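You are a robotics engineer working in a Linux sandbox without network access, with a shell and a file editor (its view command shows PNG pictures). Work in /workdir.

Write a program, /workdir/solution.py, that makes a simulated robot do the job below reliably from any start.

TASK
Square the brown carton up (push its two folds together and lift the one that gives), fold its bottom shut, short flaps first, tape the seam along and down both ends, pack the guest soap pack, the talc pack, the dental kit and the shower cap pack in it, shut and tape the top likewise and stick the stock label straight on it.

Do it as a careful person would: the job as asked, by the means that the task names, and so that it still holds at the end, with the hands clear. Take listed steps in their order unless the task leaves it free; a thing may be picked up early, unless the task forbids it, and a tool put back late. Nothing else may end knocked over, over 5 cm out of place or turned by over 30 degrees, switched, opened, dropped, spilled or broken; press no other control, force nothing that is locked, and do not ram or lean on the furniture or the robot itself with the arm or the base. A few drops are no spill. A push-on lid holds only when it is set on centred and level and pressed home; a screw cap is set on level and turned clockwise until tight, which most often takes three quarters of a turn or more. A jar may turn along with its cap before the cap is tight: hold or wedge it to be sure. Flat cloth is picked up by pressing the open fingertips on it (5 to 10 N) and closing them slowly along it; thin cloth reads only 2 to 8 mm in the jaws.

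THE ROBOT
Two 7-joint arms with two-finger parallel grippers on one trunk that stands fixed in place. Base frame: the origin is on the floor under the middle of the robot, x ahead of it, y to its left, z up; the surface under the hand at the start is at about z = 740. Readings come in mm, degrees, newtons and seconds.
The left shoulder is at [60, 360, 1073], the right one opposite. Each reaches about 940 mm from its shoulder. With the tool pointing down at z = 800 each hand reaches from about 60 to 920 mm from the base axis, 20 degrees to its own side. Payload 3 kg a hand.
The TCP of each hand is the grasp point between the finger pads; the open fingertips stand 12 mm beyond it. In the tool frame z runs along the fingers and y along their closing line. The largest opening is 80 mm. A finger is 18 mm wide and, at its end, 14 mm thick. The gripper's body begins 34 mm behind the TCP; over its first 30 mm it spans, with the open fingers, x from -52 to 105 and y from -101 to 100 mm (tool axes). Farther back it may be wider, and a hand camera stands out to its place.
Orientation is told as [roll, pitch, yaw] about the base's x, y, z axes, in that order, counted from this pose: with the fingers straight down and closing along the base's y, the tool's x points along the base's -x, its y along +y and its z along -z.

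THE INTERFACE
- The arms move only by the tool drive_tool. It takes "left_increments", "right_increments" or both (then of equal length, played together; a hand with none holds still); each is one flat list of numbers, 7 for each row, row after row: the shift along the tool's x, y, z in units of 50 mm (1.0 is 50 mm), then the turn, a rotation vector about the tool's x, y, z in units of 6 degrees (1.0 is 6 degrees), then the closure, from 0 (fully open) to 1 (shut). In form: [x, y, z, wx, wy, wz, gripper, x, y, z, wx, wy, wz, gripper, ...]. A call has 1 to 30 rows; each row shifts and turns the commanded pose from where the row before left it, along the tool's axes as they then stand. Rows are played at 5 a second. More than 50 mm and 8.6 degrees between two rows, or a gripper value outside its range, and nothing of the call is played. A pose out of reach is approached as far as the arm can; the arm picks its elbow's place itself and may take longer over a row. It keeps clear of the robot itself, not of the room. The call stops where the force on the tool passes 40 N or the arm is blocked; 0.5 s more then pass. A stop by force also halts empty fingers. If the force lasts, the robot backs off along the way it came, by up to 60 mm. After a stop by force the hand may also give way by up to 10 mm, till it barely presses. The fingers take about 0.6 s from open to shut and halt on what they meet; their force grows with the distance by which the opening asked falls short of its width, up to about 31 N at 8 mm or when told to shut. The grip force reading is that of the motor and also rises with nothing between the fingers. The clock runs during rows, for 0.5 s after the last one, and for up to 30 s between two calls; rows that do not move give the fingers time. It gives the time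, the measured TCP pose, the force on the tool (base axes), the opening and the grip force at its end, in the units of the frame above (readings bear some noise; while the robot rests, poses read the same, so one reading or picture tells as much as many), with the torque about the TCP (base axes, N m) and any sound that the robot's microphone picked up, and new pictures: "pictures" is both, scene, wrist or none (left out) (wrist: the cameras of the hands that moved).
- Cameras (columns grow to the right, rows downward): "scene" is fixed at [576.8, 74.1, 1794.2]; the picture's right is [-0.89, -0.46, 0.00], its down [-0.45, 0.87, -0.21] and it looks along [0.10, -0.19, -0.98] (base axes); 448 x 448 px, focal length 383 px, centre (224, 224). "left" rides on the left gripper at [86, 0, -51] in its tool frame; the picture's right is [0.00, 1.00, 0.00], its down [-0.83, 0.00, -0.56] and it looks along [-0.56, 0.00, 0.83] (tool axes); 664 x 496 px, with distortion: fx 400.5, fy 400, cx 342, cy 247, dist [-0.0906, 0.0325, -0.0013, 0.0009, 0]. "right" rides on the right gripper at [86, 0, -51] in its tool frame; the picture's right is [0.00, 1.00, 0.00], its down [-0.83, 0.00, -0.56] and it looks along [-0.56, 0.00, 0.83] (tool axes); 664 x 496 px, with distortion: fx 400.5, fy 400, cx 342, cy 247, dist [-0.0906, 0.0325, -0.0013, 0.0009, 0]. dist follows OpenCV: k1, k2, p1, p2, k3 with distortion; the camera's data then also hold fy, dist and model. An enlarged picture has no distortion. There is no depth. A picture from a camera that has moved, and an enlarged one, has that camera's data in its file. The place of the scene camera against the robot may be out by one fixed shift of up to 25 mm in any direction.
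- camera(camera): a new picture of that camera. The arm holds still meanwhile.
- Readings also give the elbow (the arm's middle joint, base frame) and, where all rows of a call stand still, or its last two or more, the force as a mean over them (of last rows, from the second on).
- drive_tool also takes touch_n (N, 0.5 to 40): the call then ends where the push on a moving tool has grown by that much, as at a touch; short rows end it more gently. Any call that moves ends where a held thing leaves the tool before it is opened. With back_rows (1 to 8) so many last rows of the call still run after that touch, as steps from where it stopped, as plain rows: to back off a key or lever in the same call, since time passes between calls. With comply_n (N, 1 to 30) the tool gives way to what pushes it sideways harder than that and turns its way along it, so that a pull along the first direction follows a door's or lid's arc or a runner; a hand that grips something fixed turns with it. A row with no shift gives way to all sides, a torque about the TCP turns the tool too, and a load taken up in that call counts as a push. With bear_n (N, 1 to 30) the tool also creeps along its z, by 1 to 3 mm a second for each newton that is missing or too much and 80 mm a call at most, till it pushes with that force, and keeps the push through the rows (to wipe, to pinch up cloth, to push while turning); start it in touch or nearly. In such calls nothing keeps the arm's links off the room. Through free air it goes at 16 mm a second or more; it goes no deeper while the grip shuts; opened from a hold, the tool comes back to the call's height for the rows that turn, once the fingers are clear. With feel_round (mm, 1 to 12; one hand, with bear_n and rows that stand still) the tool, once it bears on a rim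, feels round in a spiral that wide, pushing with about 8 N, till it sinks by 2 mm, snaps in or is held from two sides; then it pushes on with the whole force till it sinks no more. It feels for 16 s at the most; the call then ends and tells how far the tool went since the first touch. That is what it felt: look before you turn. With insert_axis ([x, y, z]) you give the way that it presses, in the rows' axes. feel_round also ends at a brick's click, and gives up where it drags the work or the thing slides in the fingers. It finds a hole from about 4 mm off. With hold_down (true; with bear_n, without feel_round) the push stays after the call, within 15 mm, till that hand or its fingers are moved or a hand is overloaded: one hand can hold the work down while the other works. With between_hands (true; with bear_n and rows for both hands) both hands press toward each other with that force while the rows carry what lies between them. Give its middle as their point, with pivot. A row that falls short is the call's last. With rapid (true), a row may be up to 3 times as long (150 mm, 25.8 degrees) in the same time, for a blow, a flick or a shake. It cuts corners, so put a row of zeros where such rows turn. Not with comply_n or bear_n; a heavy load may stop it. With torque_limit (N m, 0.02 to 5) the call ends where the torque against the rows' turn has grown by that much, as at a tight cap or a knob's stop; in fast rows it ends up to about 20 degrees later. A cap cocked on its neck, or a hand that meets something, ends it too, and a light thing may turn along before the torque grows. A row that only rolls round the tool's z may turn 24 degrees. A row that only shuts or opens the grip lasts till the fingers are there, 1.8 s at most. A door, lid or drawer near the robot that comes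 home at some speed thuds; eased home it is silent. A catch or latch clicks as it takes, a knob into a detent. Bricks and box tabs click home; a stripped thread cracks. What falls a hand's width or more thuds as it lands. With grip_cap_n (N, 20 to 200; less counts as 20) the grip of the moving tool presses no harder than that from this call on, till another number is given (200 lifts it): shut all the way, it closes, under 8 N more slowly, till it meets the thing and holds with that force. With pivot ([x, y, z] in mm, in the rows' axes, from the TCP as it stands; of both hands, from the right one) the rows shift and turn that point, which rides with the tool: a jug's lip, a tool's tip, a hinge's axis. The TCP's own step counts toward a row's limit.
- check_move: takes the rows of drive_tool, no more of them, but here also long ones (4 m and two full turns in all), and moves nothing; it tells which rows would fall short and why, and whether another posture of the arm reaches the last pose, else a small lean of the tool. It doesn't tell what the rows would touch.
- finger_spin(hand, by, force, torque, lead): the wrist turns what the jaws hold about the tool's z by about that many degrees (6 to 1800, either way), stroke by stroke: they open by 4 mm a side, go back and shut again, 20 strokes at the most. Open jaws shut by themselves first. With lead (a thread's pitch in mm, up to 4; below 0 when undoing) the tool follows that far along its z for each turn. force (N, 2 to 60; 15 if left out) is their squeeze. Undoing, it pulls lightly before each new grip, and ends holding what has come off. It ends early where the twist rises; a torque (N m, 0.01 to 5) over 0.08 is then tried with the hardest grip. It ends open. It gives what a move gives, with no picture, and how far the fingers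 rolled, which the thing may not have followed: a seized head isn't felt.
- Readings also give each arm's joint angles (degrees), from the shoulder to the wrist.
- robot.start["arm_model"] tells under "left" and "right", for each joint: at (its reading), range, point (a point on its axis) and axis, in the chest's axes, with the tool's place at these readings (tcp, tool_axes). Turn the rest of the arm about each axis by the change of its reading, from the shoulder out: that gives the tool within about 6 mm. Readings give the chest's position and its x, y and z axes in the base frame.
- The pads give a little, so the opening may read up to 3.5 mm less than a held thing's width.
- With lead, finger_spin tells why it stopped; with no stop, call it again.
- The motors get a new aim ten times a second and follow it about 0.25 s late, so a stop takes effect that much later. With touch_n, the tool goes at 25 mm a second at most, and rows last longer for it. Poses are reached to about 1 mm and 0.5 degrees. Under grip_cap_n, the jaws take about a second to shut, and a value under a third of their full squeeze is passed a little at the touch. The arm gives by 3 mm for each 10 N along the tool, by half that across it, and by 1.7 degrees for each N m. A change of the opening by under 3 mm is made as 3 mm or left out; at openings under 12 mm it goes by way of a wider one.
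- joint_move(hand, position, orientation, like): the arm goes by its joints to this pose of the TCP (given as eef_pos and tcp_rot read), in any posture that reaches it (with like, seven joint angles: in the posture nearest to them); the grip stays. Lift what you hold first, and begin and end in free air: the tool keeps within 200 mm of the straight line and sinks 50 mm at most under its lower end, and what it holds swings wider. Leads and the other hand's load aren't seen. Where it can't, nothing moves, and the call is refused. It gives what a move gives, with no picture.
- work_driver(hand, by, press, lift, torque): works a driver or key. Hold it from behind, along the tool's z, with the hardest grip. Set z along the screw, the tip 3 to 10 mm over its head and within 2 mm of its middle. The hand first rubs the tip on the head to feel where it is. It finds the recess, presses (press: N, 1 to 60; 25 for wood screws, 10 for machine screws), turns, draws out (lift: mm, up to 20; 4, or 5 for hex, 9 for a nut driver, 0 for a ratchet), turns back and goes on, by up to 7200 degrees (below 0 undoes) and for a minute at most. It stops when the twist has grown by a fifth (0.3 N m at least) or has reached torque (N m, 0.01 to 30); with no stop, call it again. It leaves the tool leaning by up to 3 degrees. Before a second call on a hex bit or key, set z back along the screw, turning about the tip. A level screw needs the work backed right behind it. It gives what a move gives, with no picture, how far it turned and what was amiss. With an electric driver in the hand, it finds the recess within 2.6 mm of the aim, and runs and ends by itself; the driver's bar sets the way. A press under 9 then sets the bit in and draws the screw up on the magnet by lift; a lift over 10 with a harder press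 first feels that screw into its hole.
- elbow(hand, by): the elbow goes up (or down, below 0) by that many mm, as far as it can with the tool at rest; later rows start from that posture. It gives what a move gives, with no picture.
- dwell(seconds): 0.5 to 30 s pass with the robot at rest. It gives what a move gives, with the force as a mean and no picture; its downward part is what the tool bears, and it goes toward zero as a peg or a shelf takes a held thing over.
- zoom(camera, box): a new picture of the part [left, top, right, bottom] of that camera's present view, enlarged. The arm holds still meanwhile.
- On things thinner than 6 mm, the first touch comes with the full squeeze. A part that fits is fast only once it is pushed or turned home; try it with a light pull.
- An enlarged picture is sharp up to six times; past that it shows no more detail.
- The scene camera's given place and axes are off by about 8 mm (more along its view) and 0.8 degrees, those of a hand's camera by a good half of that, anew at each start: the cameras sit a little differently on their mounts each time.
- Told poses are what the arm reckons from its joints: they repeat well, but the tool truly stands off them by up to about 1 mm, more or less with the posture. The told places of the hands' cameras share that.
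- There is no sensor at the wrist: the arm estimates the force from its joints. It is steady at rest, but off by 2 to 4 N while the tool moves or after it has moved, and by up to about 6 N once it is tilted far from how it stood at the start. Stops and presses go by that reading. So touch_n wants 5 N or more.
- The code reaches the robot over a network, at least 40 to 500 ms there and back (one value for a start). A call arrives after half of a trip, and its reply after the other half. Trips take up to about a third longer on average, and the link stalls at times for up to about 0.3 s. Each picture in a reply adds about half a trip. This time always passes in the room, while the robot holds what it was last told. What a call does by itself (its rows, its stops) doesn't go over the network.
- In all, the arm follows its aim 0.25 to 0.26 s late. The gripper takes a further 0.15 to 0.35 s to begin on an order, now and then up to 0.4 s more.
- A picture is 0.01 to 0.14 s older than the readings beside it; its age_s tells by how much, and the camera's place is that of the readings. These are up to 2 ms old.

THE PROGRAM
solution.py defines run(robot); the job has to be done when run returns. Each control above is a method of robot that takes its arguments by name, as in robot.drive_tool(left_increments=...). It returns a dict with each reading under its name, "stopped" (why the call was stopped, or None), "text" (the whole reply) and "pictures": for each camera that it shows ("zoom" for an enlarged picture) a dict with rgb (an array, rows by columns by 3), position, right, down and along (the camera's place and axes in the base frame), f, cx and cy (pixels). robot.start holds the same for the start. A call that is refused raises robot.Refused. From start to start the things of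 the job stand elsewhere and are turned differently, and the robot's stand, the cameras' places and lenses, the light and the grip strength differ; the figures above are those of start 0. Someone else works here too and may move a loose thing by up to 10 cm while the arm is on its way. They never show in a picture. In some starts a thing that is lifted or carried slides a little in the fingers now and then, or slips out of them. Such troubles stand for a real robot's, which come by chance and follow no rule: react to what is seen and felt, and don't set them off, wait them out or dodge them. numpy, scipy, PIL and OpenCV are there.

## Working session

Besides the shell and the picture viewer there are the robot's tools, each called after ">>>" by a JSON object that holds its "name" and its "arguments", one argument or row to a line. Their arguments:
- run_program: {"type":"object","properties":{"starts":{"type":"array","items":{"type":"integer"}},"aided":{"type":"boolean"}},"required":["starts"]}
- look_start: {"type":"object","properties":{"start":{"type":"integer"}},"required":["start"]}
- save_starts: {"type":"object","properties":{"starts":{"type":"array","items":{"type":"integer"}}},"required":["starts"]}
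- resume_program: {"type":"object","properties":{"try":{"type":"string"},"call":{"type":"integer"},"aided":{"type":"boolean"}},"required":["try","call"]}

Start 0 reads:
time_s: 0.0
left_eef_pos: [624.6, 254.6, 1023.8]
left_tcp_rot: [0.0, 0.0, 0.0]
left_contact_force: [0.0, 0.0, 0.0]
left_torque: [0.0, 0.0, 0.0]
left_opening: 80.2
left_grip_force: 0.0
left_joint angles: [5.5, 7.2, 5.3, 116.6, -0.8, 56.2, 11.1]
left_elbow: [180.1, 341.1, 1375.8]
right_eef_pos: [533.6, -238.4, 1005.0]
right_tcp_rot: [0.1, -0.1, 0.0]
right_contact_force: [0.0, 0.0, 0.0]
right_torque: [0.0, 0.0, 0.0]
right_opening: 80.2
right_grip_force: 0.0
right_joint angles: [9.1, -5.2, 5.3, 135.2, 0.7, 50.0, 13.9]
right_elbow: [111.0, -344.0, 1395.0]
chest position: [0.0, -0.1, 1073.1]
chest axes: [[1.0, -0.0002, 0.0], [0.0002, 1.0, 0.0], [0.0, 0.0, 1.0]]
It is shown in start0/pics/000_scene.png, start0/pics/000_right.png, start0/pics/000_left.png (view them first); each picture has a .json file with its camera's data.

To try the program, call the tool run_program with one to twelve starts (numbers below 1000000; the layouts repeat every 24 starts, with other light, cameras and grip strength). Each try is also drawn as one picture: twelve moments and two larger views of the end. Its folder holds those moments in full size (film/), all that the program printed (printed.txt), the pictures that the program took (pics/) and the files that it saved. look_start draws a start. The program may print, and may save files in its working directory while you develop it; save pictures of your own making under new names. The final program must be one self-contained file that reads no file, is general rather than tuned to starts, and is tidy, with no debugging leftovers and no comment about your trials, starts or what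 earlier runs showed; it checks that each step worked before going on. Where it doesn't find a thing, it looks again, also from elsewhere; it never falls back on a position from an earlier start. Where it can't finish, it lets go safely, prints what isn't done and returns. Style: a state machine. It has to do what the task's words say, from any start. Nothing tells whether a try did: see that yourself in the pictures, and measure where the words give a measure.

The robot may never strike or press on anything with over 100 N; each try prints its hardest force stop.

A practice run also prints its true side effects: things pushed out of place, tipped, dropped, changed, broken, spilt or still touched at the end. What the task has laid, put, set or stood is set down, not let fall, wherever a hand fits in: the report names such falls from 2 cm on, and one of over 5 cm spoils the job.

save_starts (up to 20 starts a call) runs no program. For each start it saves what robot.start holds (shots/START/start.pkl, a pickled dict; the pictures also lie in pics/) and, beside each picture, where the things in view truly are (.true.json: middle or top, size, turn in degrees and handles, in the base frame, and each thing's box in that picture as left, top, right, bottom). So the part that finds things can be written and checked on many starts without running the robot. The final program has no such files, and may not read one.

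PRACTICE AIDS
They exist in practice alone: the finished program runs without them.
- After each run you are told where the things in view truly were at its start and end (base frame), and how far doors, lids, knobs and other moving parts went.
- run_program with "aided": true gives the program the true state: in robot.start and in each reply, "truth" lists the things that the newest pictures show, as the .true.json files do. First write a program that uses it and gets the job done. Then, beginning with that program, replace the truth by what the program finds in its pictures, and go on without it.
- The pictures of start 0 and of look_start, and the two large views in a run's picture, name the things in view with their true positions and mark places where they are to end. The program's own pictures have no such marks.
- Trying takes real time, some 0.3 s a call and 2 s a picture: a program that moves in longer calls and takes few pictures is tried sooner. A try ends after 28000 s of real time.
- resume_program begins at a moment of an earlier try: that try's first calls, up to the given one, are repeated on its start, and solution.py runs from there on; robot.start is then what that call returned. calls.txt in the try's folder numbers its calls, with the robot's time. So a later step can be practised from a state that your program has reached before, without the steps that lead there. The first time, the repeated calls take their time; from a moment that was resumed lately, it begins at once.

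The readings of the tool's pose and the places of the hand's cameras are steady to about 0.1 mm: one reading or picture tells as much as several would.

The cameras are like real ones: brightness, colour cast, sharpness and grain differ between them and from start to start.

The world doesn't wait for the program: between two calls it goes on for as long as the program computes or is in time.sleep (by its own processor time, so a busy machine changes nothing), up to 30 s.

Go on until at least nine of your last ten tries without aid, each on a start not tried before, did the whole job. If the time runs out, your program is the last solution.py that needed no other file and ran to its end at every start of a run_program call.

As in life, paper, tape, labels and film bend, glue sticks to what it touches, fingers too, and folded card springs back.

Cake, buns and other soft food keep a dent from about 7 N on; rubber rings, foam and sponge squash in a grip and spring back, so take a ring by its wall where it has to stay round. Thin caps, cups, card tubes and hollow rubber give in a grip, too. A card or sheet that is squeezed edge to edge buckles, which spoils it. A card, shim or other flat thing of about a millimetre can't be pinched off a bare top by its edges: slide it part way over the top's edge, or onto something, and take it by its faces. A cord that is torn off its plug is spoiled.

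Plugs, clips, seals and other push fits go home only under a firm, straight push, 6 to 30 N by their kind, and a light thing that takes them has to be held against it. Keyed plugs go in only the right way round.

```bash
cd /workdir; ls -laR . | head -50; nproc; free -g; python3 -V
```

```text
.:
total 16
drwxr-xr-x  4 agent agent 4096 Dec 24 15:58 .
drwxr-xr-x 22 root  root  4096 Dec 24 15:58 ..
drwxr-xr-x  2 agent agent 4096 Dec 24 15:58 pics
drwxr-xr-x  3 agent agent 4096 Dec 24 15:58 start0

./pics:
total 8
drwxr-xr-x 2 agent agent 4096 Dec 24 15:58 .
drwxr-xr-x 4 agent agent 4096 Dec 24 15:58 ..

./start0:
total 12
drwxr-xr-x 3 agent agent 4096 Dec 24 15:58 .
drwxr-xr-x 4 agent agent 4096 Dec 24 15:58 ..
drwxr-xr-x 2 agent agent 4096 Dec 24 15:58 pics

./start0/pics:
total 1228
drwxr-xr-x 2 agent agent   4096 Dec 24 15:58 .
drwxr-xr-x 3 agent agent   4096 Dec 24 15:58 ..
-rw-r--r-- 1 agent agent    267 Jan  1  1970 000_left.json
-rw-r--r-- 1 agent agent 475496 Jan  1  1970 000_left.png
-rw-r--r-- 1 agent agent    271 Jan  1  1970 000_right.json
-rw-r--r-- 1 agent agent 439128 Jan  1  1970 000_right.png
-rw-r--r-- 1 agent agent    195 Jan  1  1970 000_scene.json
-rw-r--r-- 1 agent agent 314056 Jan  1  1970 000_scene.png
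2
               total        used        free      shared  buff/cache   available
Mem:               3           0           3           0           0           3
Swap:              0           0           0
Python 3.13.15
```

View /workdir/start0/pics/000_scene.png

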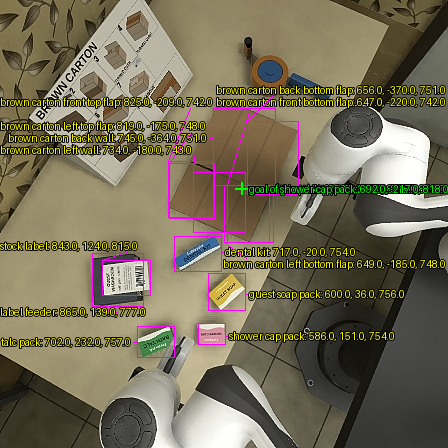

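View /workdir/start0/pics/000_right.png

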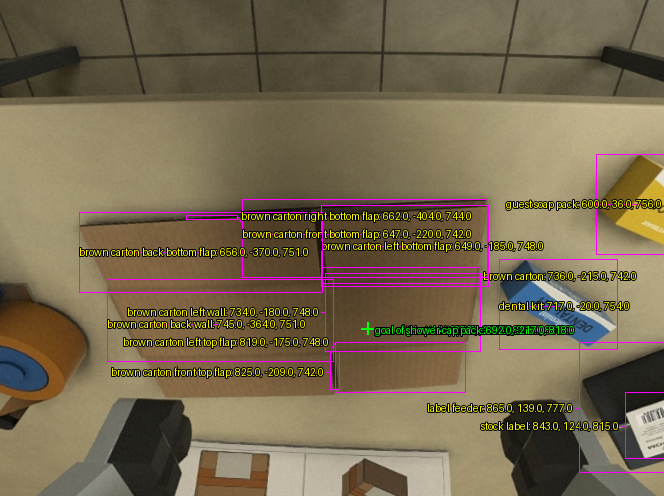

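View /workdir/start0/pics/000_left.png

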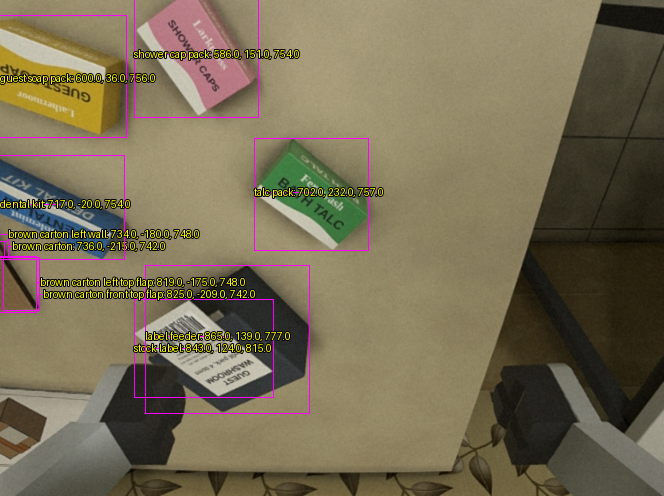

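>>> {"name": "save_starts", "arguments": {
  "starts": [0,1,2,3,4,5,6,7,8,9,10,11,12,13,14,15,16,17,18,19]
}}

```text
shots/0: start.pkl, pics/000_scene.true.json, pics/000_right.true.json, pics/000_left.true.json
shots/1: start.pkl, pics/000_scene.true.json, pics/000_right.true.json, pics/000_left.true.json
shots/2: start.pkl, pics/000_scene.true.json, pics/000_right.true.json, pics/000_left.true.json
shots/3: start.pkl, pics/000_scene.true.json, pics/000_right.true.json, pics/000_left.true.json
shots/4: start.pkl, pics/000_scene.true.json, pics/000_right.true.json, pics/000_left.true.json
shots/5: start.pkl, pics/000_scene.true.json, pics/000_right.true.json, pics/000_left.true.json
shots/6: start.pkl, pics/000_scene.true.json, pics/000_right.true.json, pics/000_left.true.json
shots/7: start.pkl, pics/000_scene.true.json, pics/000_right.true.json, pics/000_left.true.json
shots/8: start.pkl, pics/000_scene.true.json, pics/000_right.true.json, pics/000_left.true.json
shots/9: start.pkl, pics/000_scene.true.json, pics/000_right.true.json, pics/000_left.true.json
shots/10: start.pkl, pics/000_scene.true.json, pics/000_right.true.json, pics/000_left.true.json
shots/11: start.pkl, pics/000_scene.true.json, pics/000_right.true.json, pics/000_left.true.json
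shots/12: start.pkl, pics/000_scene.true.json, pics/000_right.true.json, pics/000_left.true.json
shots/13: start.pkl, pics/000_scene.true.json, pics/000_right.true.json, pics/000_left.true.json
shots/14: start.pkl, pics/000_scene.true.json, pics/000_right.true.json, pics/000_left.true.json
shots/15: start.pkl, pics/000_scene.true.json, pics/000_right.true.json, pics/000_left.true.json
shots/16: start.pkl, pics/000_scene.true.json, pics/000_right.true.json, pics/000_left.true.json
shots/17: start.pkl, pics/000_scene.true.json, pics/000_right.true.json, pics/000_left.true.json
shots/18: start.pkl, pics/000_scene.true.json, pics/000_right.true.json, pics/000_left.true.json
shots/19: start.pkl, pics/000_scene.true.json, pics/000_right.true.json, pics/000_left.true.json
```

```bash
cd /workdir; cat start0/pics/*.json; ls -R shots | head -40
```

```text
{"position": [538.6, 253.7, 1074.1], "right": [0.001, 1.0, 0.0006], "down": [0.828, -0.0012, 0.5608], "along": [0.5608, -0.0, -0.828], "f": 400.5, "cx": 342.0, "cy": 247.0, "fy": 400.0, "dist": [-0.0906, 0.0325, -0.0013, 0.0009, 0], "model": "radial", "age_s": 0.023}{"position": [447.3, -238.8, 1055.7], "right": [0.0008, 1.0, 0.0023], "down": [0.827, -0.0019, 0.5621], "along": [0.5621, 0.0014, -0.827], "f": 400.5, "cx": 342.0, "cy": 247.0, "fy": 400.0, "dist": [-0.0906, 0.0325, -0.0013, 0.0009, 0], "model": "radial", "age_s": 0.042}{"position": [576.8, 74.1, 1794.2], "right": [-0.8898, -0.4564, 0.0], "down": [-0.4464, 0.8702, -0.2088], "along": [0.0953, -0.1858, -0.978], "f": 383.4, "cx": 224.0, "cy": 224.0, "age_s": 0.054}shots:
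0
1
10
11
12
13
14
15
16
17
18
19
2
3
4
5
6
7
8
9

shots/0:
pics
start.pkl

shots/0/pics:
000_left.json
000_left.png
000_left.true.json
000_right.json
000_right.png
000_right.true.json
000_scene.json
000_scene.png
000_scene.true.json

shots/1:
pics
start.pkl
```

```bash
cd /workdir; cat shots/0/pics/000_scene.true.json; echo; python3 -c "
import pickle
d=pickle.load(open('shots/0/start.pkl','rb'))
for k,v in d.items():
    if k=='pictures':
        for c,p in v.items(): print(c,{a:(b if a!='rgb' else b.shape) for a,b in p.items()})
    else: print(k,repr(v))
"
```

```text
{"time_s": 0.0, "things": [{"name": "brown carton", "centre": [736.0, -215.0, 742.0], "size": [220.0, 101.0, 4.0], "yaw": -87.0, "tilt": 0, "foot_top_z": [740.0, 743.0]}, {"name": "guest soap pack", "centre": [600.0, 36.0, 756.0], "size": [84.0, 54.0, 32.0], "yaw": -112.0, "tilt": 0, "foot_top_z": [740.0, 772.0], "box": [208, 273, 245, 310]}, {"name": "brown carton inside", "top": [692.0, -217.0, 818.0], "size": [208.0, 138.0], "yaw": -87.0}, {"name": "talc pack", "centre": [702.0, 232.0, 757.0], "size": [88.0, 48.0, 34.0], "yaw": 49.0, "tilt": 0, "foot_top_z": [740.0, 774.0], "box": [137, 326, 174, 357]}, {"name": "dental kit", "centre": [717.0, -20.0, 754.0], "size": [125.0, 36.0, 28.0], "yaw": -122.0, "tilt": 0, "foot_top_z": [740.0, 768.0], "box": [174, 236, 221, 271]}, {"name": "shower cap pack", "centre": [586.0, 151.0, 754.0], "size": [70.0, 50.0, 28.0], "yaw": 29.0, "tilt": 0, "foot_top_z": [740.0, 768.0], "box": [198, 323, 225, 344]}, {"name": "stock label", "centre": [843.0, 124.0, 815.0], "size": [76.0, 114.0, 0.0], "yaw": -56.0, "tilt": 0, "foot_top_z": [814.0, 816.0], "box": [102, 260, 150, 295]}, {"name": "brown carton left bottom flap", "centre": [649.0, -185.0, 748.0], "handles": [[621.0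, -210.0, 749.0]], "moves": "turns", "axis": [0.06, -1.0, 0.03], "pivot": [687.0, -182.0, 748.0], "now": 0.0, "shut_open": [90.0, 0.0], "box": [224, 185, 269, 242]}, {"name": "brown carton front bottom flap", "centre": [647.0, -220.0, 742.0], "handles": [[616.0, -186.0, 742.0]], "moves": "turns", "axis": [-0.06, 1.0, 0.0], "pivot": [686.0, -218.0, 742.0], "now": 0.0, "shut_open": [90.0, 0.0], "box": [227, 185, 273, 242]}, {"name": "brown carton back bottom flap", "centre": [656.0, -370.0, 751.0], "handles": [[629.0, -407.0, 751.0]], "moves": "turns", "axis": [0.06, -1.0, 0.0], "pivot": [694.0, -367.0, 751.0], "now": 0.0, "shut_open": [90.0, 0.0], "box": [247, 121, 298, 194]}, {"name": "brown carton left wall", "centre": [734.0, -180.0, 748.0], "moves": "turns", "axis": [-1.0, -0.06, 0.0], "pivot": [738.0, -254.0, 749.0], "now": 2.0, "shut_open": [90.0, 0.0], "box": [193, 172, 245, 232]}, {"name": "brown carton right bottom flap", "centre": [662.0, -404.0, 744.0], "handles": [[631.0, -382.0, 744.0]], "moves": "turns", "axis": [-0.06, 1.0, -0.03], "pivot": [700.0, -402.0, 744.0], "now": -0.0, "shut_open": [90.0, 0.0]}, {"name": "brown carton back wall", "centre": [745.0, -364.0, 751.0], "moves": "turns", "axis": [-1.0, -0.06, 0.0], "pivot": [752.0, -474.0, 749.0], "now": 178.0, "shut_open": [90.0, 0.0], "box": [213, 108, 275, 185]}, {"name": "label feeder", "centre": [865.0, 139.0, 777.0], "size": [120.0, 118.0, 75.0], "yaw": -56.0, "tilt": 0, "foot_top_z": [740.0, 815.0], "box": [92, 253, 143, 306]}, {"name": "brown carton left top flap", "centre": [819.0, -175.0, 748.0], "handles": [[849.0, -173.0, 748.0]], "moves": "turns", "axis": [-0.06, 1.0, -0.03], "pivot": [781.0, -177.0, 748.0], "now": 0.0, "shut_open": [90.0, 0.0], "box": [169, 163, 214, 218]}, {"name": "brown carton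 front top flap", "centre": [825.0, -209.0, 742.0], "handles": [[855.0, -208.0, 742.0]], "moves": "turns", "axis": [0.06, -1.0, 0.0], "pivot": [787.0, -212.0, 742.0], "now": 0.0, "shut_open": [90.0, 0.0], "box": [168, 161, 213, 217]}]}
stopped None
text 'time_s: 0.0\nleft_eef_pos: [624.6, 254.6, 1023.8]\nleft_tcp_rot: [0.0, 0.0, 0.0]\nleft_contact_force: [0.0, 0.0, 0.0]\nleft_torque: [0.0, 0.0, 0.0]\nleft_opening: 80.2\nleft_grip_force: 0.0\nleft_joint angles: [5.5, 7.2, 5.3, 116.6, -0.8, 56.2, 11.1]\nleft_elbow: [180.1, 341.1, 1375.8]\nright_eef_pos: [533.6, -238.4, 1005.0]\nright_tcp_rot: [0.1, -0.1, 0.0]\nright_contact_force: [0.0, 0.0, 0.0]\nright_torque: [0.0, 0.0, 0.0]\nright_opening: 80.2\nright_grip_force: 0.0\nright_joint angles: [9.1, -5.2, 5.3, 135.2, 0.7, 50.0, 13.9]\nright_elbow: [111.0, -344.0, 1395.0]\nchest position: [0.0, -0.1, 1073.1]\nchest axes: [[1.0, -0.0002, 0.0], [0.0002, 1.0, 0.0], [0.0, 0.0, 1.0]]'
time_s 0.0
left_eef_pos [624.6, 254.6, 1023.8]
left_tcp_rot [0.0, 0.0, 0.0]
left_contact_force [0.0, 0.0, 0.0]
left_torque [0.0, 0.0, 0.0]
left_opening 80.2
left_grip_force 0.0
left_joint angles [5.5, 7.2, 5.3, 116.6, -0.8, 56.2, 11.1]
left_elbow [180.1, 341.1, 1375.8]
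right_eef_pos [533.6, -238.4, 1005.0]
right_tcp_rot [0.1, -0.1, 0.0]
right_contact_force [0.0, 0.0, 0.0]
right_torque [0.0, 0.0, 0.0]
right_opening 80.2
right_grip_force 0.0
right_joint angles [9.1, -5.2, 5.3, 135.2, 0.7, 50.0, 13.9]
right_elbow [111.0, -344.0, 1395.0]
chest position [0.0, -0.1, 1073.1]
chest axes [[1.0, -0.0002, 0.0], [0.0002, 1.0, 0.0], [0.0, 0.0, 1.0]]
scene {'position': array([ 576.8,   74.1, 1794.2]), 'right': array([-0.8898, -0.4564,  0.    ]), 'down': array([-0.4464,  0.8702, -0.2088]), 'along': array([ 0.0953, -0.1858, -0.978 ]), 'f': 383.4, 'cx': 224.0, 'cy': 224.0, 'age_s': 0.054, 'rgb': (448, 448, 3)}
right {'position': array([ 447.3, -238.8, 1055.7]), 'right': array([8.0e-04, 1.0e+00, 2.3e-03]), 'down': array([ 0.827 , -0.0019,  0.5621]), 'along': array([ 0.5621,  0.0014, -0.827 ]), 'f': 400.5, 'cx': 342.0, 'cy': 247.0, 'fy': 400.0, 'dist': array([-0.0906,  0.0325, -0.0013,  0.0009,  0.    ]), 'model': 'radial', 'age_s': 0.042, 'rgb': (496, 664, 3)}
left {'position': array([ 538.6,  253.7, 1074.1]), 'right': array([1.e-03, 1.e+00, 6.e-04]), 'down': array([ 0.828 , -0.0012,  0.5608]), 'along': array([ 0.5608, -0.    , -0.828 ]), 'f': 400.5, 'cx': 342.0, 'cy': 247.0, 'fy': 400.0, 'dist': array([-0.0906,  0.0325, -0.0013,  0.0009,  0.    ]), 'model': 'radial', 'age_s': 0.023, 'rgb': (496, 664, 3)}
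arm_model {'left': {'at': [5.45, 7.24, 5.28, 116.62, -0.79, 56.22, 11.13], 'range': [[-164.0, 164.0], [-99.0, 99.0], [-164.0, 164.0], [6.0, 174.0], [-164.0, 164.0], [-33.0, 179.0], [-209.0, 119.0]], 'point': [[60.0, 360.0, 0.0], [60.0, 360.0, 0.0], [99.7, 356.2, 313.5], [180.1, 340.9, 303.1], [538.3, 271.6, 157.9], [538.3, 271.6, 157.9], [624.6, 254.6, 50.8]], 'axis': [[0.0, 0.0, -1.0], [0.095, 0.9955, 0.0], [-0.1255, 0.012, -0.992], [0.1854, 0.9826, -0.0116], [-0.8151, 0.1604, 0.5567], [0.193, 0.9812, -0.0002], [0.0008, 0.0, 1.0]], 'slides': [False, False, False, False, False, False, False], 'tcp': [624.5, 254.6, -49.2], 'tool_axes': [[-1.0, -0.0001, 0.0008], [-0.0001, 1.0, 0.0], [-0.0008, 0.0, -1.0]]}, 'right': {'at': [9.07, -5.24, 5.29, 135.15, 0.72, 50.0, 13.86], 'range': [[-164.0, 164.0], [-99.0, 99.0], [-164.0, 164.0], [6.0, 174.0], [-164.0, 164.0], [-33.0, 179.0], [-209.0, 119.0]], 'point': [[60.0, -360.0, 0.0], [60.0, -360.0, 0.0], [31.5, -364.6, 314.7], [111.1, -344.1, 322.2], [448.0, -259.6, 139.0], [448.0, -259.6, 139.0], [533.6, -238.3, 32.1]], 'axis': [[0.0, 0.0, 1.0], [-0.1577, 0.9875, 0.0], [-0.0902, -0.0144, 0.9958], [-0.2477, 0.9688, -0.0084], [0.7442, 0.1847, -0.6419], [-0.2399, 0.9708, 0.0012], [0.0009, 0.0015, -1.0]], 'slides': [False, False, False, False, False, False, False], 'tcp': [533.6, -238.1, -67.9], 'tool_axes': [[-1.0, -0.0003, -0.0009], [-0.0003, 1.0, 0.0015], [0.0009, 0.0015, -1.0]]}}
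```

>>> {"name": "save_starts", "arguments": {
  "starts": [20,21,22,23]
}}

```text
shots/20: start.pkl, pics/000_scene.true.json, pics/000_right.true.json, pics/000_left.true.json
shots/21: start.pkl, pics/000_scene.true.json, pics/000_right.true.json, pics/000_left.true.json
shots/22: start.pkl, pics/000_scene.true.json, pics/000_right.true.json, pics/000_left.true.json
shots/23: start.pkl, pics/000_scene.true.json, pics/000_right.true.json, pics/000_left.true.json
```

```bash
cd /workdir; mkdir -p dev; cat > dev/mont.py <<'E'
import sys, numpy as np
from PIL import Image, ImageDraw
def mont(files, out, cols, scale=1.0):
    ims=[Image.open(f).convert('RGB') for f in files]
    w=max(i.width for i in ims); h=max(i.height for i in ims)
    w2,h2=int(w*scale),int(h*scale)
    rows=(len(ims)+cols-1)//cols
    M=Image.new('RGB',(w2*cols,h2*rows))
    for k,(im,f) in enumerate(zip(ims,files)):
        im=im.resize((int(im.width*scale),int(im.height*scale)),Image.LANCZOS)
        ImageDraw.Draw(im).text((3,3),'/'.join(f.split('/')[-3:]),fill=(255,255,0))
        M.paste(im,((k%cols)*w2,(k//cols)*h2))
    M.save(out)
if __name__=='__main__':
    mont(sys.argv[4:],sys.argv[1],int(sys.argv[2]),float(sys.argv[3]))
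E
python3 dev/mont.py dev/m1.png 4 1 $(for i in $(seq 0 11); do echo shots/$i/pics/000_scene.png; done)
python3 dev/mont.py dev/m2.png 4 1 $(for i in $(seq 12 23); do echo shots/$i/pics/000_scene.png; done)
python3 - <<'E'
import json
for s in range(24):
    T={}
    for c in ['scene','left','right']:
        for t in json.load(open(f'/workdir/shots/{s}/pics/000_{c}.true.json'))['things']: T[t['name']]=t
    print(s, ' | '.join(f"{n[:12]} {[int(x) for x in t['centre']]} {[int(x) for x in t['size']]} {t['yaw']}" for n,t in T.items() if 'size' in t and 'centre' in t))
E
```

```text
0 brown carton [736, -215, 742] [220, 101, 4] -87.0 | guest soap p [600, 36, 756] [84, 54, 32] -112.0 | talc pack [702, 232, 757] [88, 48, 34] 49.0 | dental kit [717, -20, 754] [125, 36, 28] -122.0 | shower cap p [586, 151, 754] [70, 50, 28] 29.0 | stock label [843, 124, 815] [76, 114, 0] -56.0 | label feeder [865, 139, 777] [120, 118, 75] -56.0
1 brown carton [696, -190, 742] [220, 101, 4] -93.0 | guest soap p [490, 92, 756] [84, 54, 32] 52.0 | talc pack [725, 215, 757] [88, 48, 34] 79.0 | dental kit [612, -33, 754] [125, 36, 28] -179.0 | shower cap p [544, 216, 754] [70, 50, 28] -146.0 | stock label [745, 50, 815] [76, 114, 0] -90.0 | label feeder [771, 50, 777] [120, 118, 75] -90.0
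2 brown carton [545, -319, 742] [220, 101, 4] -92.0 | guest soap p [515, -61, 756] [84, 54, 32] 32.0 | talc pack [500, 142, 757] [88, 48, 34] 104.0 | dental kit [645, -127, 754] [125, 36, 28] 42.0 | shower cap p [588, 38, 754] [70, 50, 28] 99.0 | stock label [776, -69, 815] [76, 114, 0] -74.0 | label feeder [801, -62, 777] [120, 118, 75] -74.0
3 brown carton [648, -176, 742] [220, 101, 4] -56.0 | guest soap p [745, 182, 756] [84, 54, 32] -166.0 | talc pack [808, 293, 757] [88, 48, 34] -146.0 | dental kit [602, 67, 754] [125, 36, 28] -31.0 | shower cap p [612, 180, 754] [70, 50, 28] 70.0 | stock label [856, 104, 815] [76, 114, 0] -93.0 | label feeder [882, 103, 777] [120, 118, 75] -93.0
4 brown carton [510, -219, 742] [220, 101, 4] -82.0 | guest soap p [460, -29, 756] [84, 54, 32] 89.0 | talc pack [662, 80, 757] [88, 48, 34] 75.0 | dental kit [489, 94, 754] [125, 36, 28] -167.0 | shower cap p [530, 218, 754] [70, 50, 28] -41.0 | stock label [719, -51, 815] [76, 114, 0] -127.0 | blue tape gu [590, -583, 769] [307, 125, 58] 3.0
5 brown carton [690, -199, 742] [220, 101, 4] -75.0 | guest soap p [602, -15, 756] [84, 54, 32] -75.0 | talc pack [665, 276, 757] [88, 48, 34] 142.0 | dental kit [676, 85, 754] [125, 36, 28] -8.0 | shower cap p [560, 112, 754] [70, 50, 28] 180.0 | stock label [839, 35, 815] [76, 114, 0] -67.0 | label feeder [862, 45, 777] [120, 118, 75] -67.0
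6 brown carton [594, -94, 742] [220, 101, 4] -78.0 | guest soap p [638, 109, 756] [84, 54, 32] 29.0 | talc pack [518, 127, 757] [88, 48, 34] -121.0 | dental kit [556, 240, 754] [125, 36, 28] -16.0 | shower cap p [693, 293, 754] [70, 50, 28] 89.0 | stock label [818, 93, 815] [76, 114, 0] -61.0 | blue tape gu [701, -497, 769] [307, 125, 58] 4.0
7 brown carton [720, -225, 742] [220, 101, 4] -90.0 | guest soap p [597, 54, 756] [84, 54, 32] 110.0 | talc pack [730, 175, 757] [88, 48, 34] 174.0 | dental kit [731, -37, 754] [125, 36, 28] 31.0 | shower cap p [564, 163, 754] [70, 50, 28] -40.0 | stock label [845, 0, 815] [76, 114, 0] -90.0 | label feeder [871, 0, 777] [120, 118, 75] -90.0
8 brown carton [720, -225, 742] [220, 101, 4] -90.0 | guest soap p [591, 10, 756] [84, 54, 32] 14.0 | talc pack [849, 150, 757] [88, 48, 34] -114.0 | dental kit [690, 10, 754] [125, 36, 28] -93.0 | shower cap p [732, 177, 754] [70, 50, 28] 44.0 | stock label [845, 0, 815] [76, 114, 0] -90.0
9 brown carton [658, -192, 742] [220, 101, 4] -72.0 | guest soap p [776, 188, 756] [84, 54, 32] 74.0 | talc pack [631, 105, 757] [88, 48, 34] -171.0 | dental kit [675, 0, 754] [125, 36, 28] 168.0 | shower cap p [671, 190, 754] [70, 50, 28] 153.0 | stock label [877, 26, 815] [76, 114, 0] -94.0
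10 brown carton [661, -234, 742] [220, 101, 4] -55.0 | guest soap p [592, -32, 756] [84, 54, 32] -85.0 | talc pack [775, 177, 757] [88, 48, 34] -136.0 | dental kit [729, -5, 754] [125, 36, 28] -152.0 | shower cap p [671, 158, 754] [70, 50, 28] 59.0 | stock label [864, -8, 815] [76, 114, 0] -92.0 | label feeder [890, -9, 777] [120, 118, 75] -92.0
11 brown carton [670, -225, 742] [220, 101, 4] -90.0 | guest soap p [571, -33, 756] [84, 54, 32] -84.0 | talc pack [740, 181, 757] [88, 48, 34] -57.0 | dental kit [597, 138, 754] [125, 36, 28] 81.0 | shower cap p [510, 119, 754] [70, 50, 28] 9.0 | stock label [795, 0, 815] [76, 114, 0] -90.0 | label feeder [821, 0, 777] [120, 118, 75] -90.0
12 brown carton [649, -259, 742] [220, 101, 4] -53.0 | guest soap p [628, -17, 756] [84, 54, 32] 15.0 | talc pack [771, 229, 757] [88, 48, 34] -144.0 | dental kit [752, 30, 754] [125, 36, 28] 83.0 | shower cap p [597, 79, 754] [70, 50, 28] -2.0 | stock label [838, -17, 815] [76, 114, 0] -82.0
13 brown carton [710, -209, 742] [220, 101, 4] -76.0 | guest soap p [509, 207, 756] [84, 54, 32] -33.0 | talc pack [645, 209, 757] [88, 48, 34] -112.0 | dental kit [650, 11, 754] [125, 36, 28] -108.0 | shower cap p [761, 169, 754] [70, 50, 28] -52.0 | stock label [768, 42, 815] [76, 114, 0] -95.0 | label feeder [794, 40, 777] [120, 118, 75] -95.0
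14 brown carton [617, -159, 742] [220, 101, 4] -109.0 | guest soap p [512, 101, 756] [84, 54, 32] -105.0 | talc pack [754, 230, 757] [88, 48, 34] 79.0 | dental kit [659, 90, 754] [125, 36, 28] 25.0 | shower cap p [613, 194, 754] [70, 50, 28] -9.0 | stock label [801, 35, 815] [76, 114, 0] -65.0 | label feeder [824, 46, 777] [120, 118, 75] -65.0
15 brown carton [620, -314, 742] [220, 101, 4] -94.0 | guest soap p [531, -100, 756] [84, 54, 32] 155.0 | talc pack [699, 97, 757] [88, 48, 34] -67.0 | dental kit [698, -131, 754] [125, 36, 28] 23.0 | shower cap p [603, 108, 754] [70, 50, 28] -85.0 | stock label [818, 18, 815] [76, 114, 0] -114.0 | label feeder [841, 7, 777] [120, 118, 75] -114.0
16 brown carton [479, -172, 742] [220, 101, 4] -107.0 | guest soap p [416, 75, 756] [84, 54, 32] 44.0 | talc pack [543, 147, 757] [88, 48, 34] -74.0 | dental kit [680, -105, 754] [125, 36, 28] -58.0 | shower cap p [638, 232, 754] [70, 50, 28] 30.0 | stock label [648, 53, 815] [76, 114, 0] -84.0 | label feeder [674, 55, 777] [120, 118, 75] -84.0
17 brown carton [720, -225, 742] [220, 101, 4] -90.0 | guest soap p [572, -44, 756] [84, 54, 32] -19.0 | talc pack [729, 181, 757] [88, 48, 34] -66.0 | dental kit [731, 20, 754] [125, 36, 28] 164.0 | shower cap p [583, 140, 754] [70, 50, 28] -135.0 | stock label [845, 0, 815] [76, 114, 0] -90.0
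18 brown carton [724, -234, 742] [220, 101, 4] -102.0 | guest soap p [649, -10, 756] [84, 54, 32] -104.0 | talc pack [741, 210, 757] [88, 48, 34] 88.0 | dental kit [776, 35, 754] [125, 36, 28] 141.0 | shower cap p [620, 119, 754] [70, 50, 28] -102.0 | stock label [903, -31, 815] [76, 114, 0] -93.0
19 brown carton [545, -194, 742] [220, 101, 4] -71.0 | guest soap p [622, -1, 756] [84, 54, 32] 99.0 | talc pack [735, 225, 757] [88, 48, 34] 133.0 | dental kit [596, 188, 754] [125, 36, 28] -63.0 | shower cap p [482, 180, 754] [70, 50, 28] 100.0 | stock label [754, 28, 815] [76, 114, 0] -81.0 | label feeder [780, 32, 777] [120, 118, 75] -81.0
20 brown carton [690, -149, 742] [220, 101, 4] -117.0 | guest soap p [507, 98, 756] [84, 54, 32] -127.0 | talc pack [501, -32, 757] [88, 48, 34] -139.0 | dental kit [759, 226, 754] [125, 36, 28] -10.0 | shower cap p [574, 252, 754] [70, 50, 28] 63.0 | stock label [729, 99, 815] [76, 114, 0] -108.0 | label feeder [754, 91, 777] [120, 118, 75] -108.0 | blue tape gu [646, -539, 769] [307, 125, 58] 8.0
21 brown carton [648, -271, 742] [220, 101, 4] -92.0 | guest soap p [769, -43, 756] [84, 54, 32] -90.0 | talc pack [607, -4, 757] [88, 48, 34] -115.0 | dental kit [686, -65, 754] [125, 36, 28] -86.0 | shower cap p [582, 106, 754] [70, 50, 28] 54.0 | stock label [871, -49, 815] [76, 114, 0] -109.0 | label feeder [895, -57, 777] [120, 118, 75] -109.0
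22 brown carton [670, -75, 742] [220, 101, 4] -90.0 | guest soap p [564, 201, 756] [84, 54, 32] -179.0 | talc pack [767, 280, 757] [88, 48, 34] -146.0 | dental kit [708, 109, 754] [125, 36, 28] 79.0 | shower cap p [610, 302, 754] [70, 50, 28] 86.0 | stock label [795, 150, 815] [76, 114, 0] -90.0 | blue tape gu [684, -486, 769] [307, 125, 58] 10.0
23 brown carton [720, -125, 742] [220, 101, 4] -90.0 | guest soap p [731, 327, 756] [84, 54, 32] -89.0 | talc pack [596, 298, 757] [88, 48, 34] -110.0 | dental kit [747, 103, 754] [125, 36, 28] 120.0 | shower cap p [646, 192, 754] [70, 50, 28] 102.0 | stock label [845, 100, 815] [76, 114, 0] -90.0 | label feeder [871, 100, 777] [120, 118, 75] -90.0
```

View /workdir/dev/m1.png

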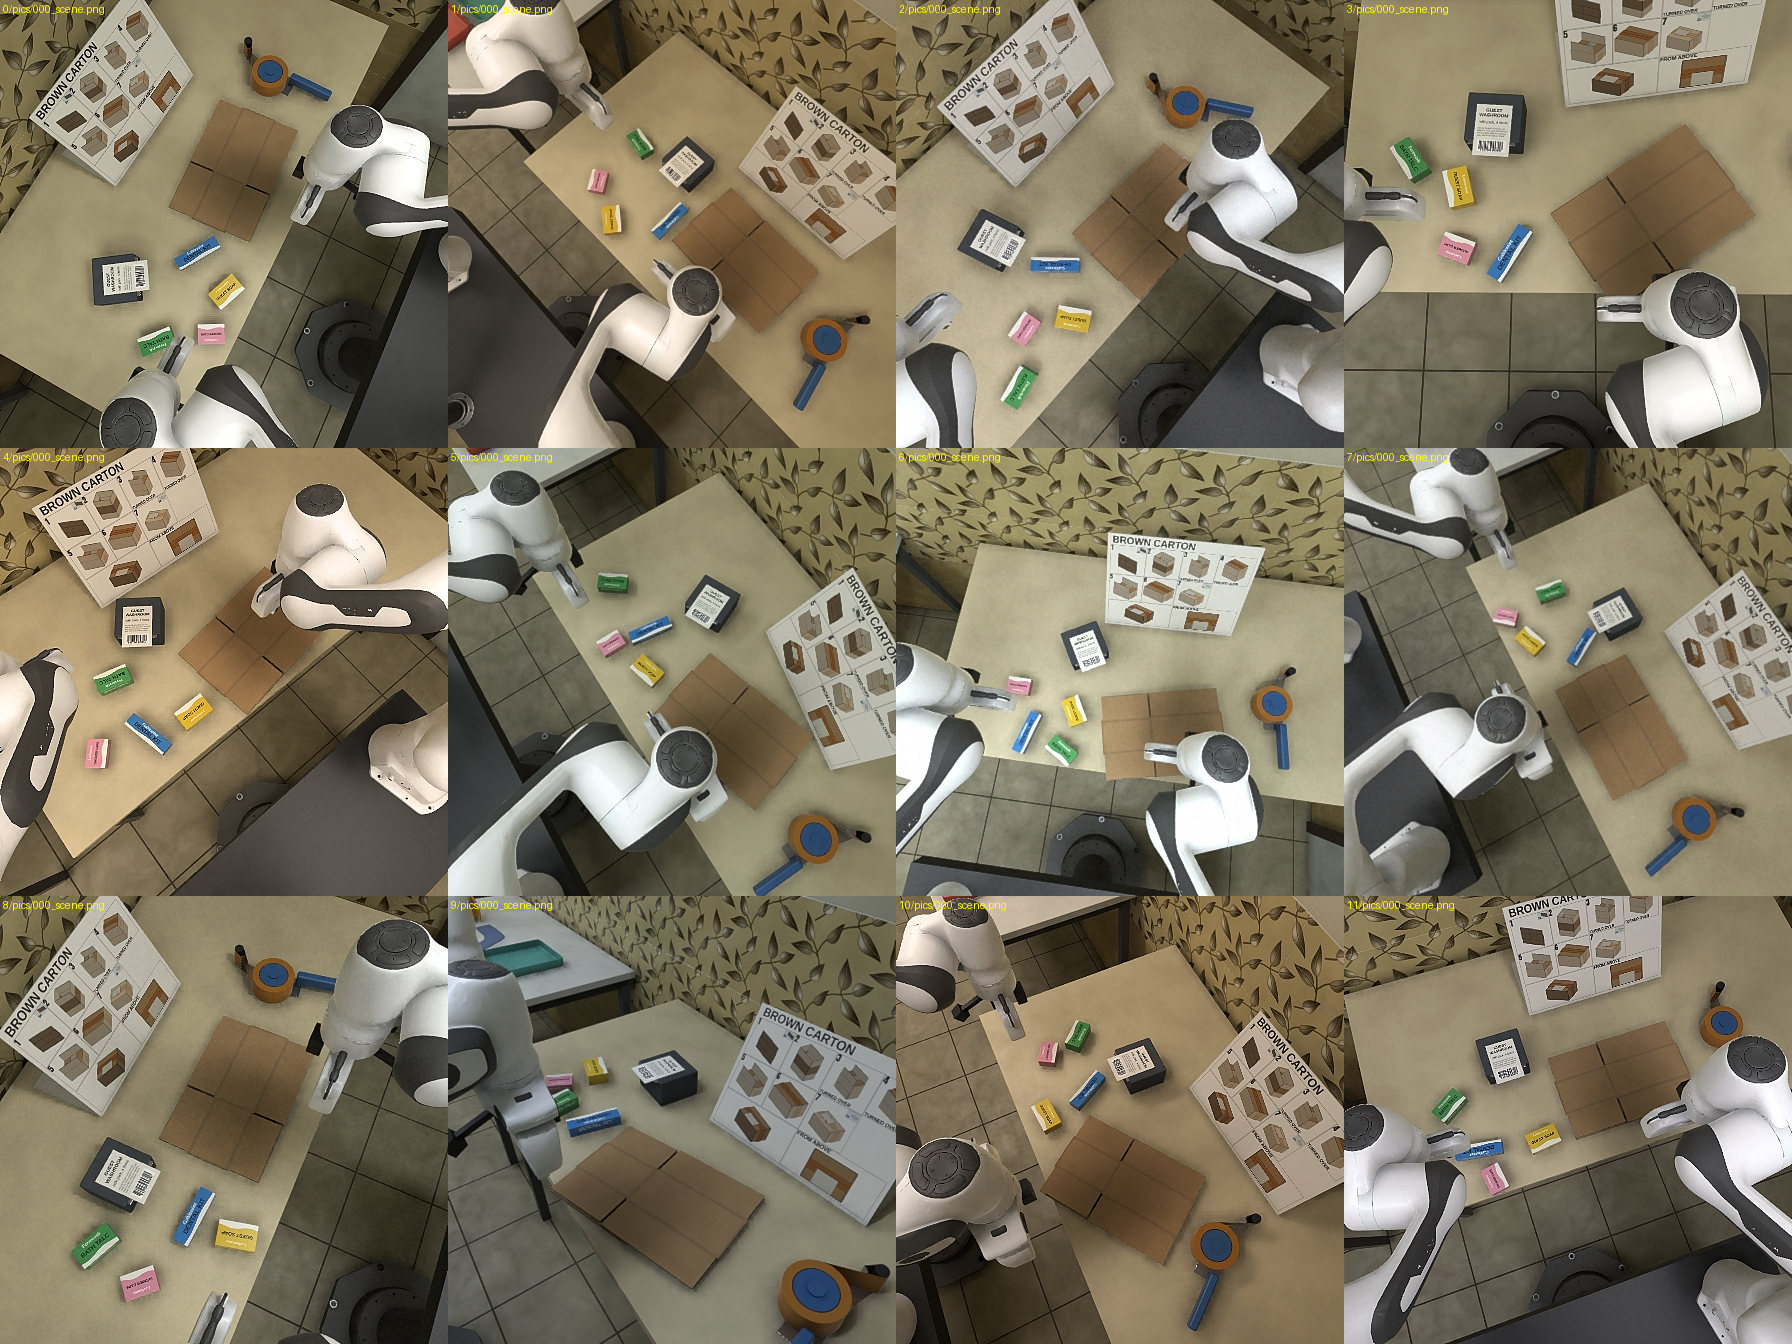

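View /workdir/dev/m2.png

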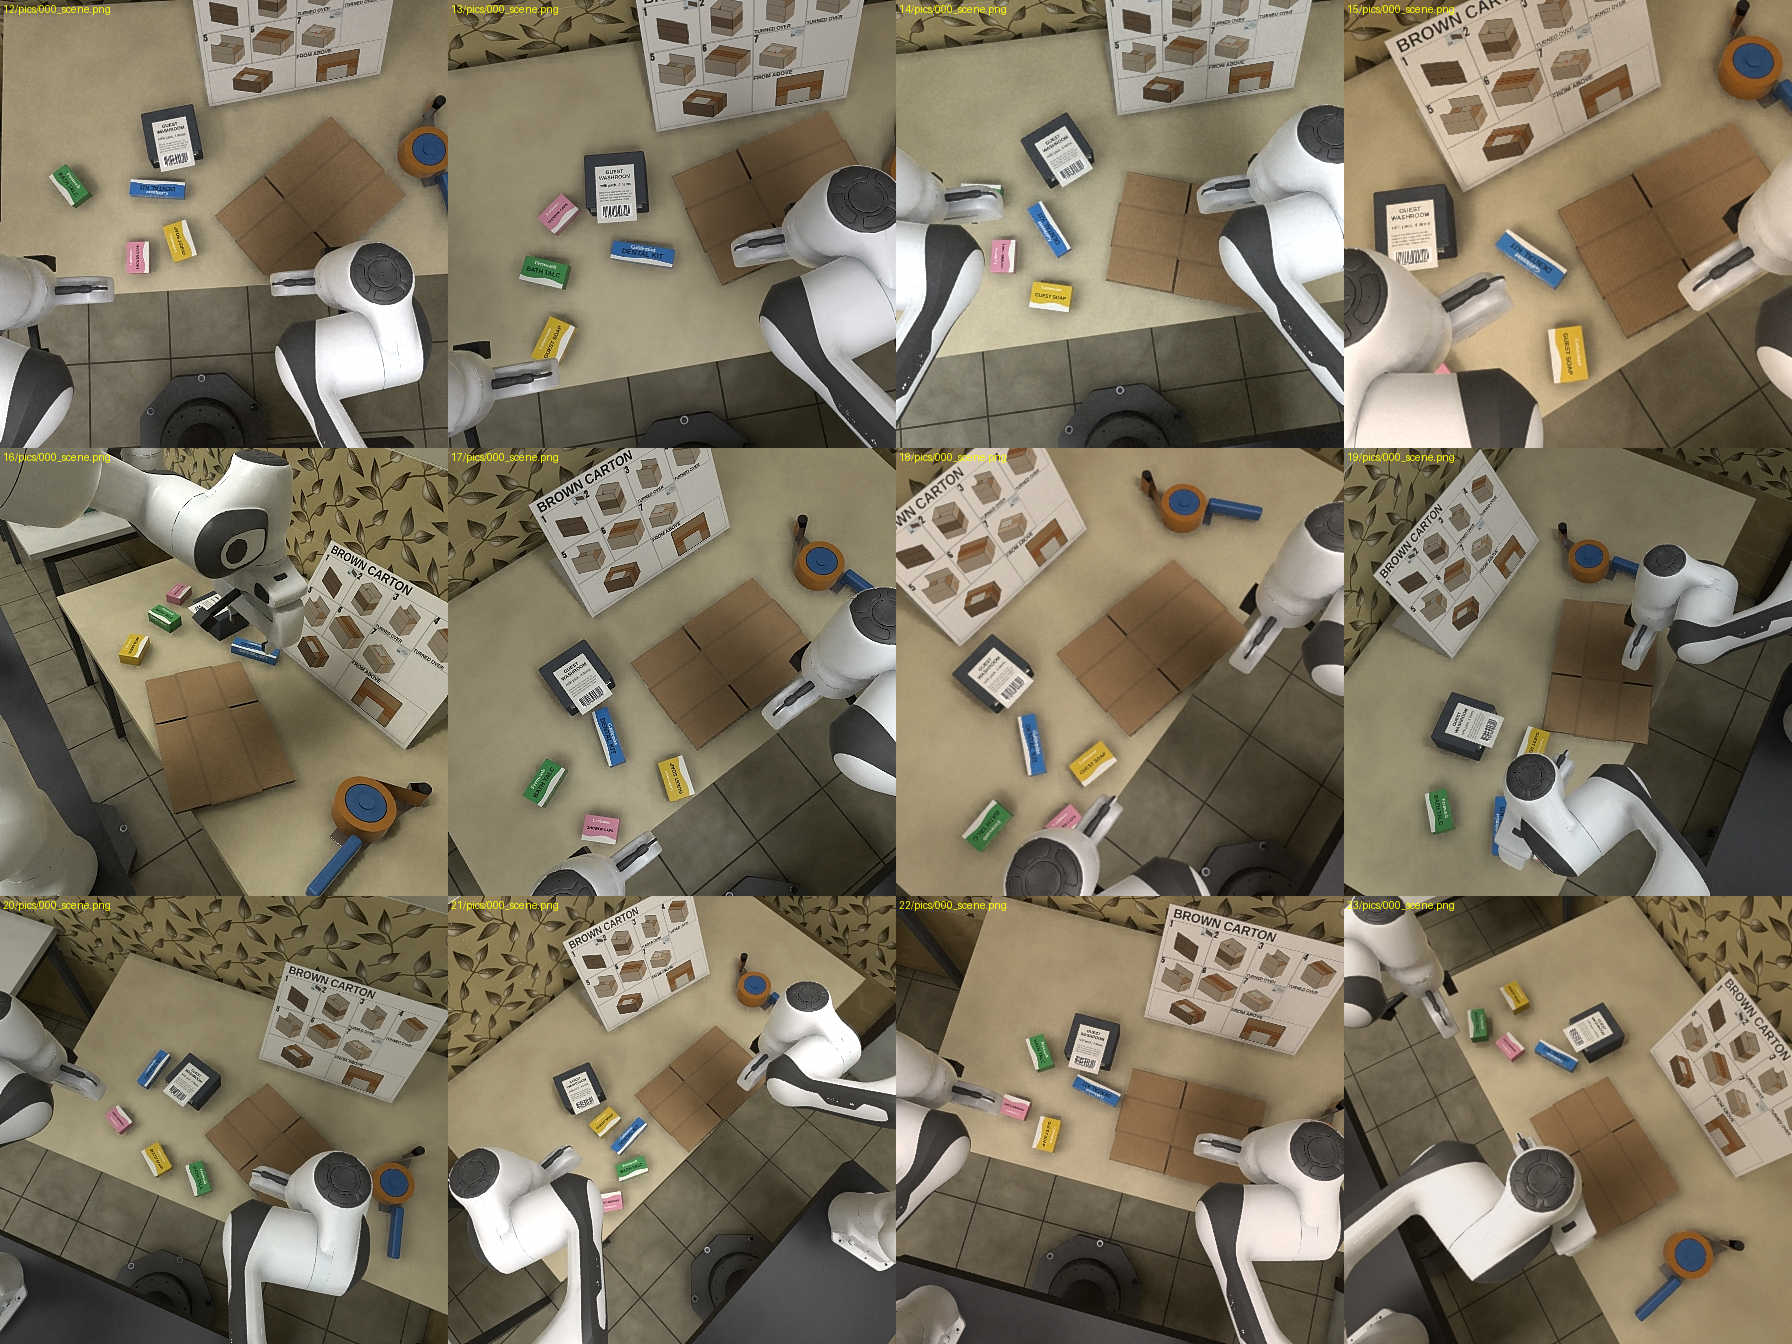

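```bash
cd /workdir; cat > solution.py <<'E'
import numpy as np, json, pickle
from scipy.spatial.transform import Rotation as Rot
from PIL import Image
R0=np.diag([-1.,1,-1])
def rpy2R(r): return Rot.from_euler('xyz',r,degrees=True).as_matrix()@R0
def R2rpy(R): return Rot.from_matrix(R@R0.T).as_euler('xyz',degrees=True)
class B:
    def __init__(s,robot):
        s.r=robot; s.last=robot.start; s.g={'left':0,'right':0}
    def pose(s,h): return np.array(s.last[h+'_eef_pos']),rpy2R(s.last[h+'_tcp_rot'])
    def move(s,h,p,R,g=None,step=45,**kw):
        if g is not None: s.g[h]=g
        p0,Ra=s.pose(h); p=np.array(p,float)
        rv=Rot.from_matrix(Ra.T@R).as_rotvec()
        n=int(max(1,np.ceil(np.linalg.norm(p-p0)/step),np.ceil(np.degrees(np.linalg.norm(rv))/8)))
        rows=[];Rc=Ra
        for i in range(n):
            rows+=list(Rc.T@(p-p0)/n/50)+list(np.degrees(rv)/n/6)+[s.g[h]]
            Rc=Rc@Rot.from_rotvec(rv/n).as_matrix()
        s.last=s.r.drive_tool(**{h+'_increments':[float(x) for x in rows]},**kw)
        print(h,p,'->',s.last[h+'_eef_pos'],s.last[h+'_tcp_rot'],s.last['stopped'])
        return s.last
def run(robot):
    b=B(robot)
    print([m for m in dir(robot) if not m.startswith('_')])
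    for t in robot.start['truth']['things'] if isinstance(robot.start['truth'],dict) else robot.start['truth']: print(t)
    b.move('right',[600,-250,1050],rpy2R([0,-30,0]),pictures='wrist')
    r=robot.zoom(camera='right',box=[0,0,664,496])
    print(r['text'])
    b.move('right',[720,-250,1000],rpy2R([0,-35,0]),pictures='wrist')
    b.move('right',[690,-600,950],rpy2R([0,20,0]),pictures='wrist')
    print(b.last['truth'])
    b.move('right',[760,-640,850],rpy2R([0,30,0]),pictures='wrist')
    b.move('right',[760,-640,950],rpy2R([0,30,0]))
    b.move('right',[740,-450,850],rpy2R([-40,0,-90]),pictures='wrist')
    b.move('right',[740,-450,950],rpy2R([0,0,0]))
    b.move('right',[520,-290,800],rpy2R([0,-30,0]),pictures='wrist')
    b.move('left',[760,60,860],rpy2R([0,0,0]),pictures='wrist')
    b.move('left',[740,60,830],rpy2R([0,-45,30]),pictures='wrist')
    print(b.last['text'])
E
```

```text
(no output)
```

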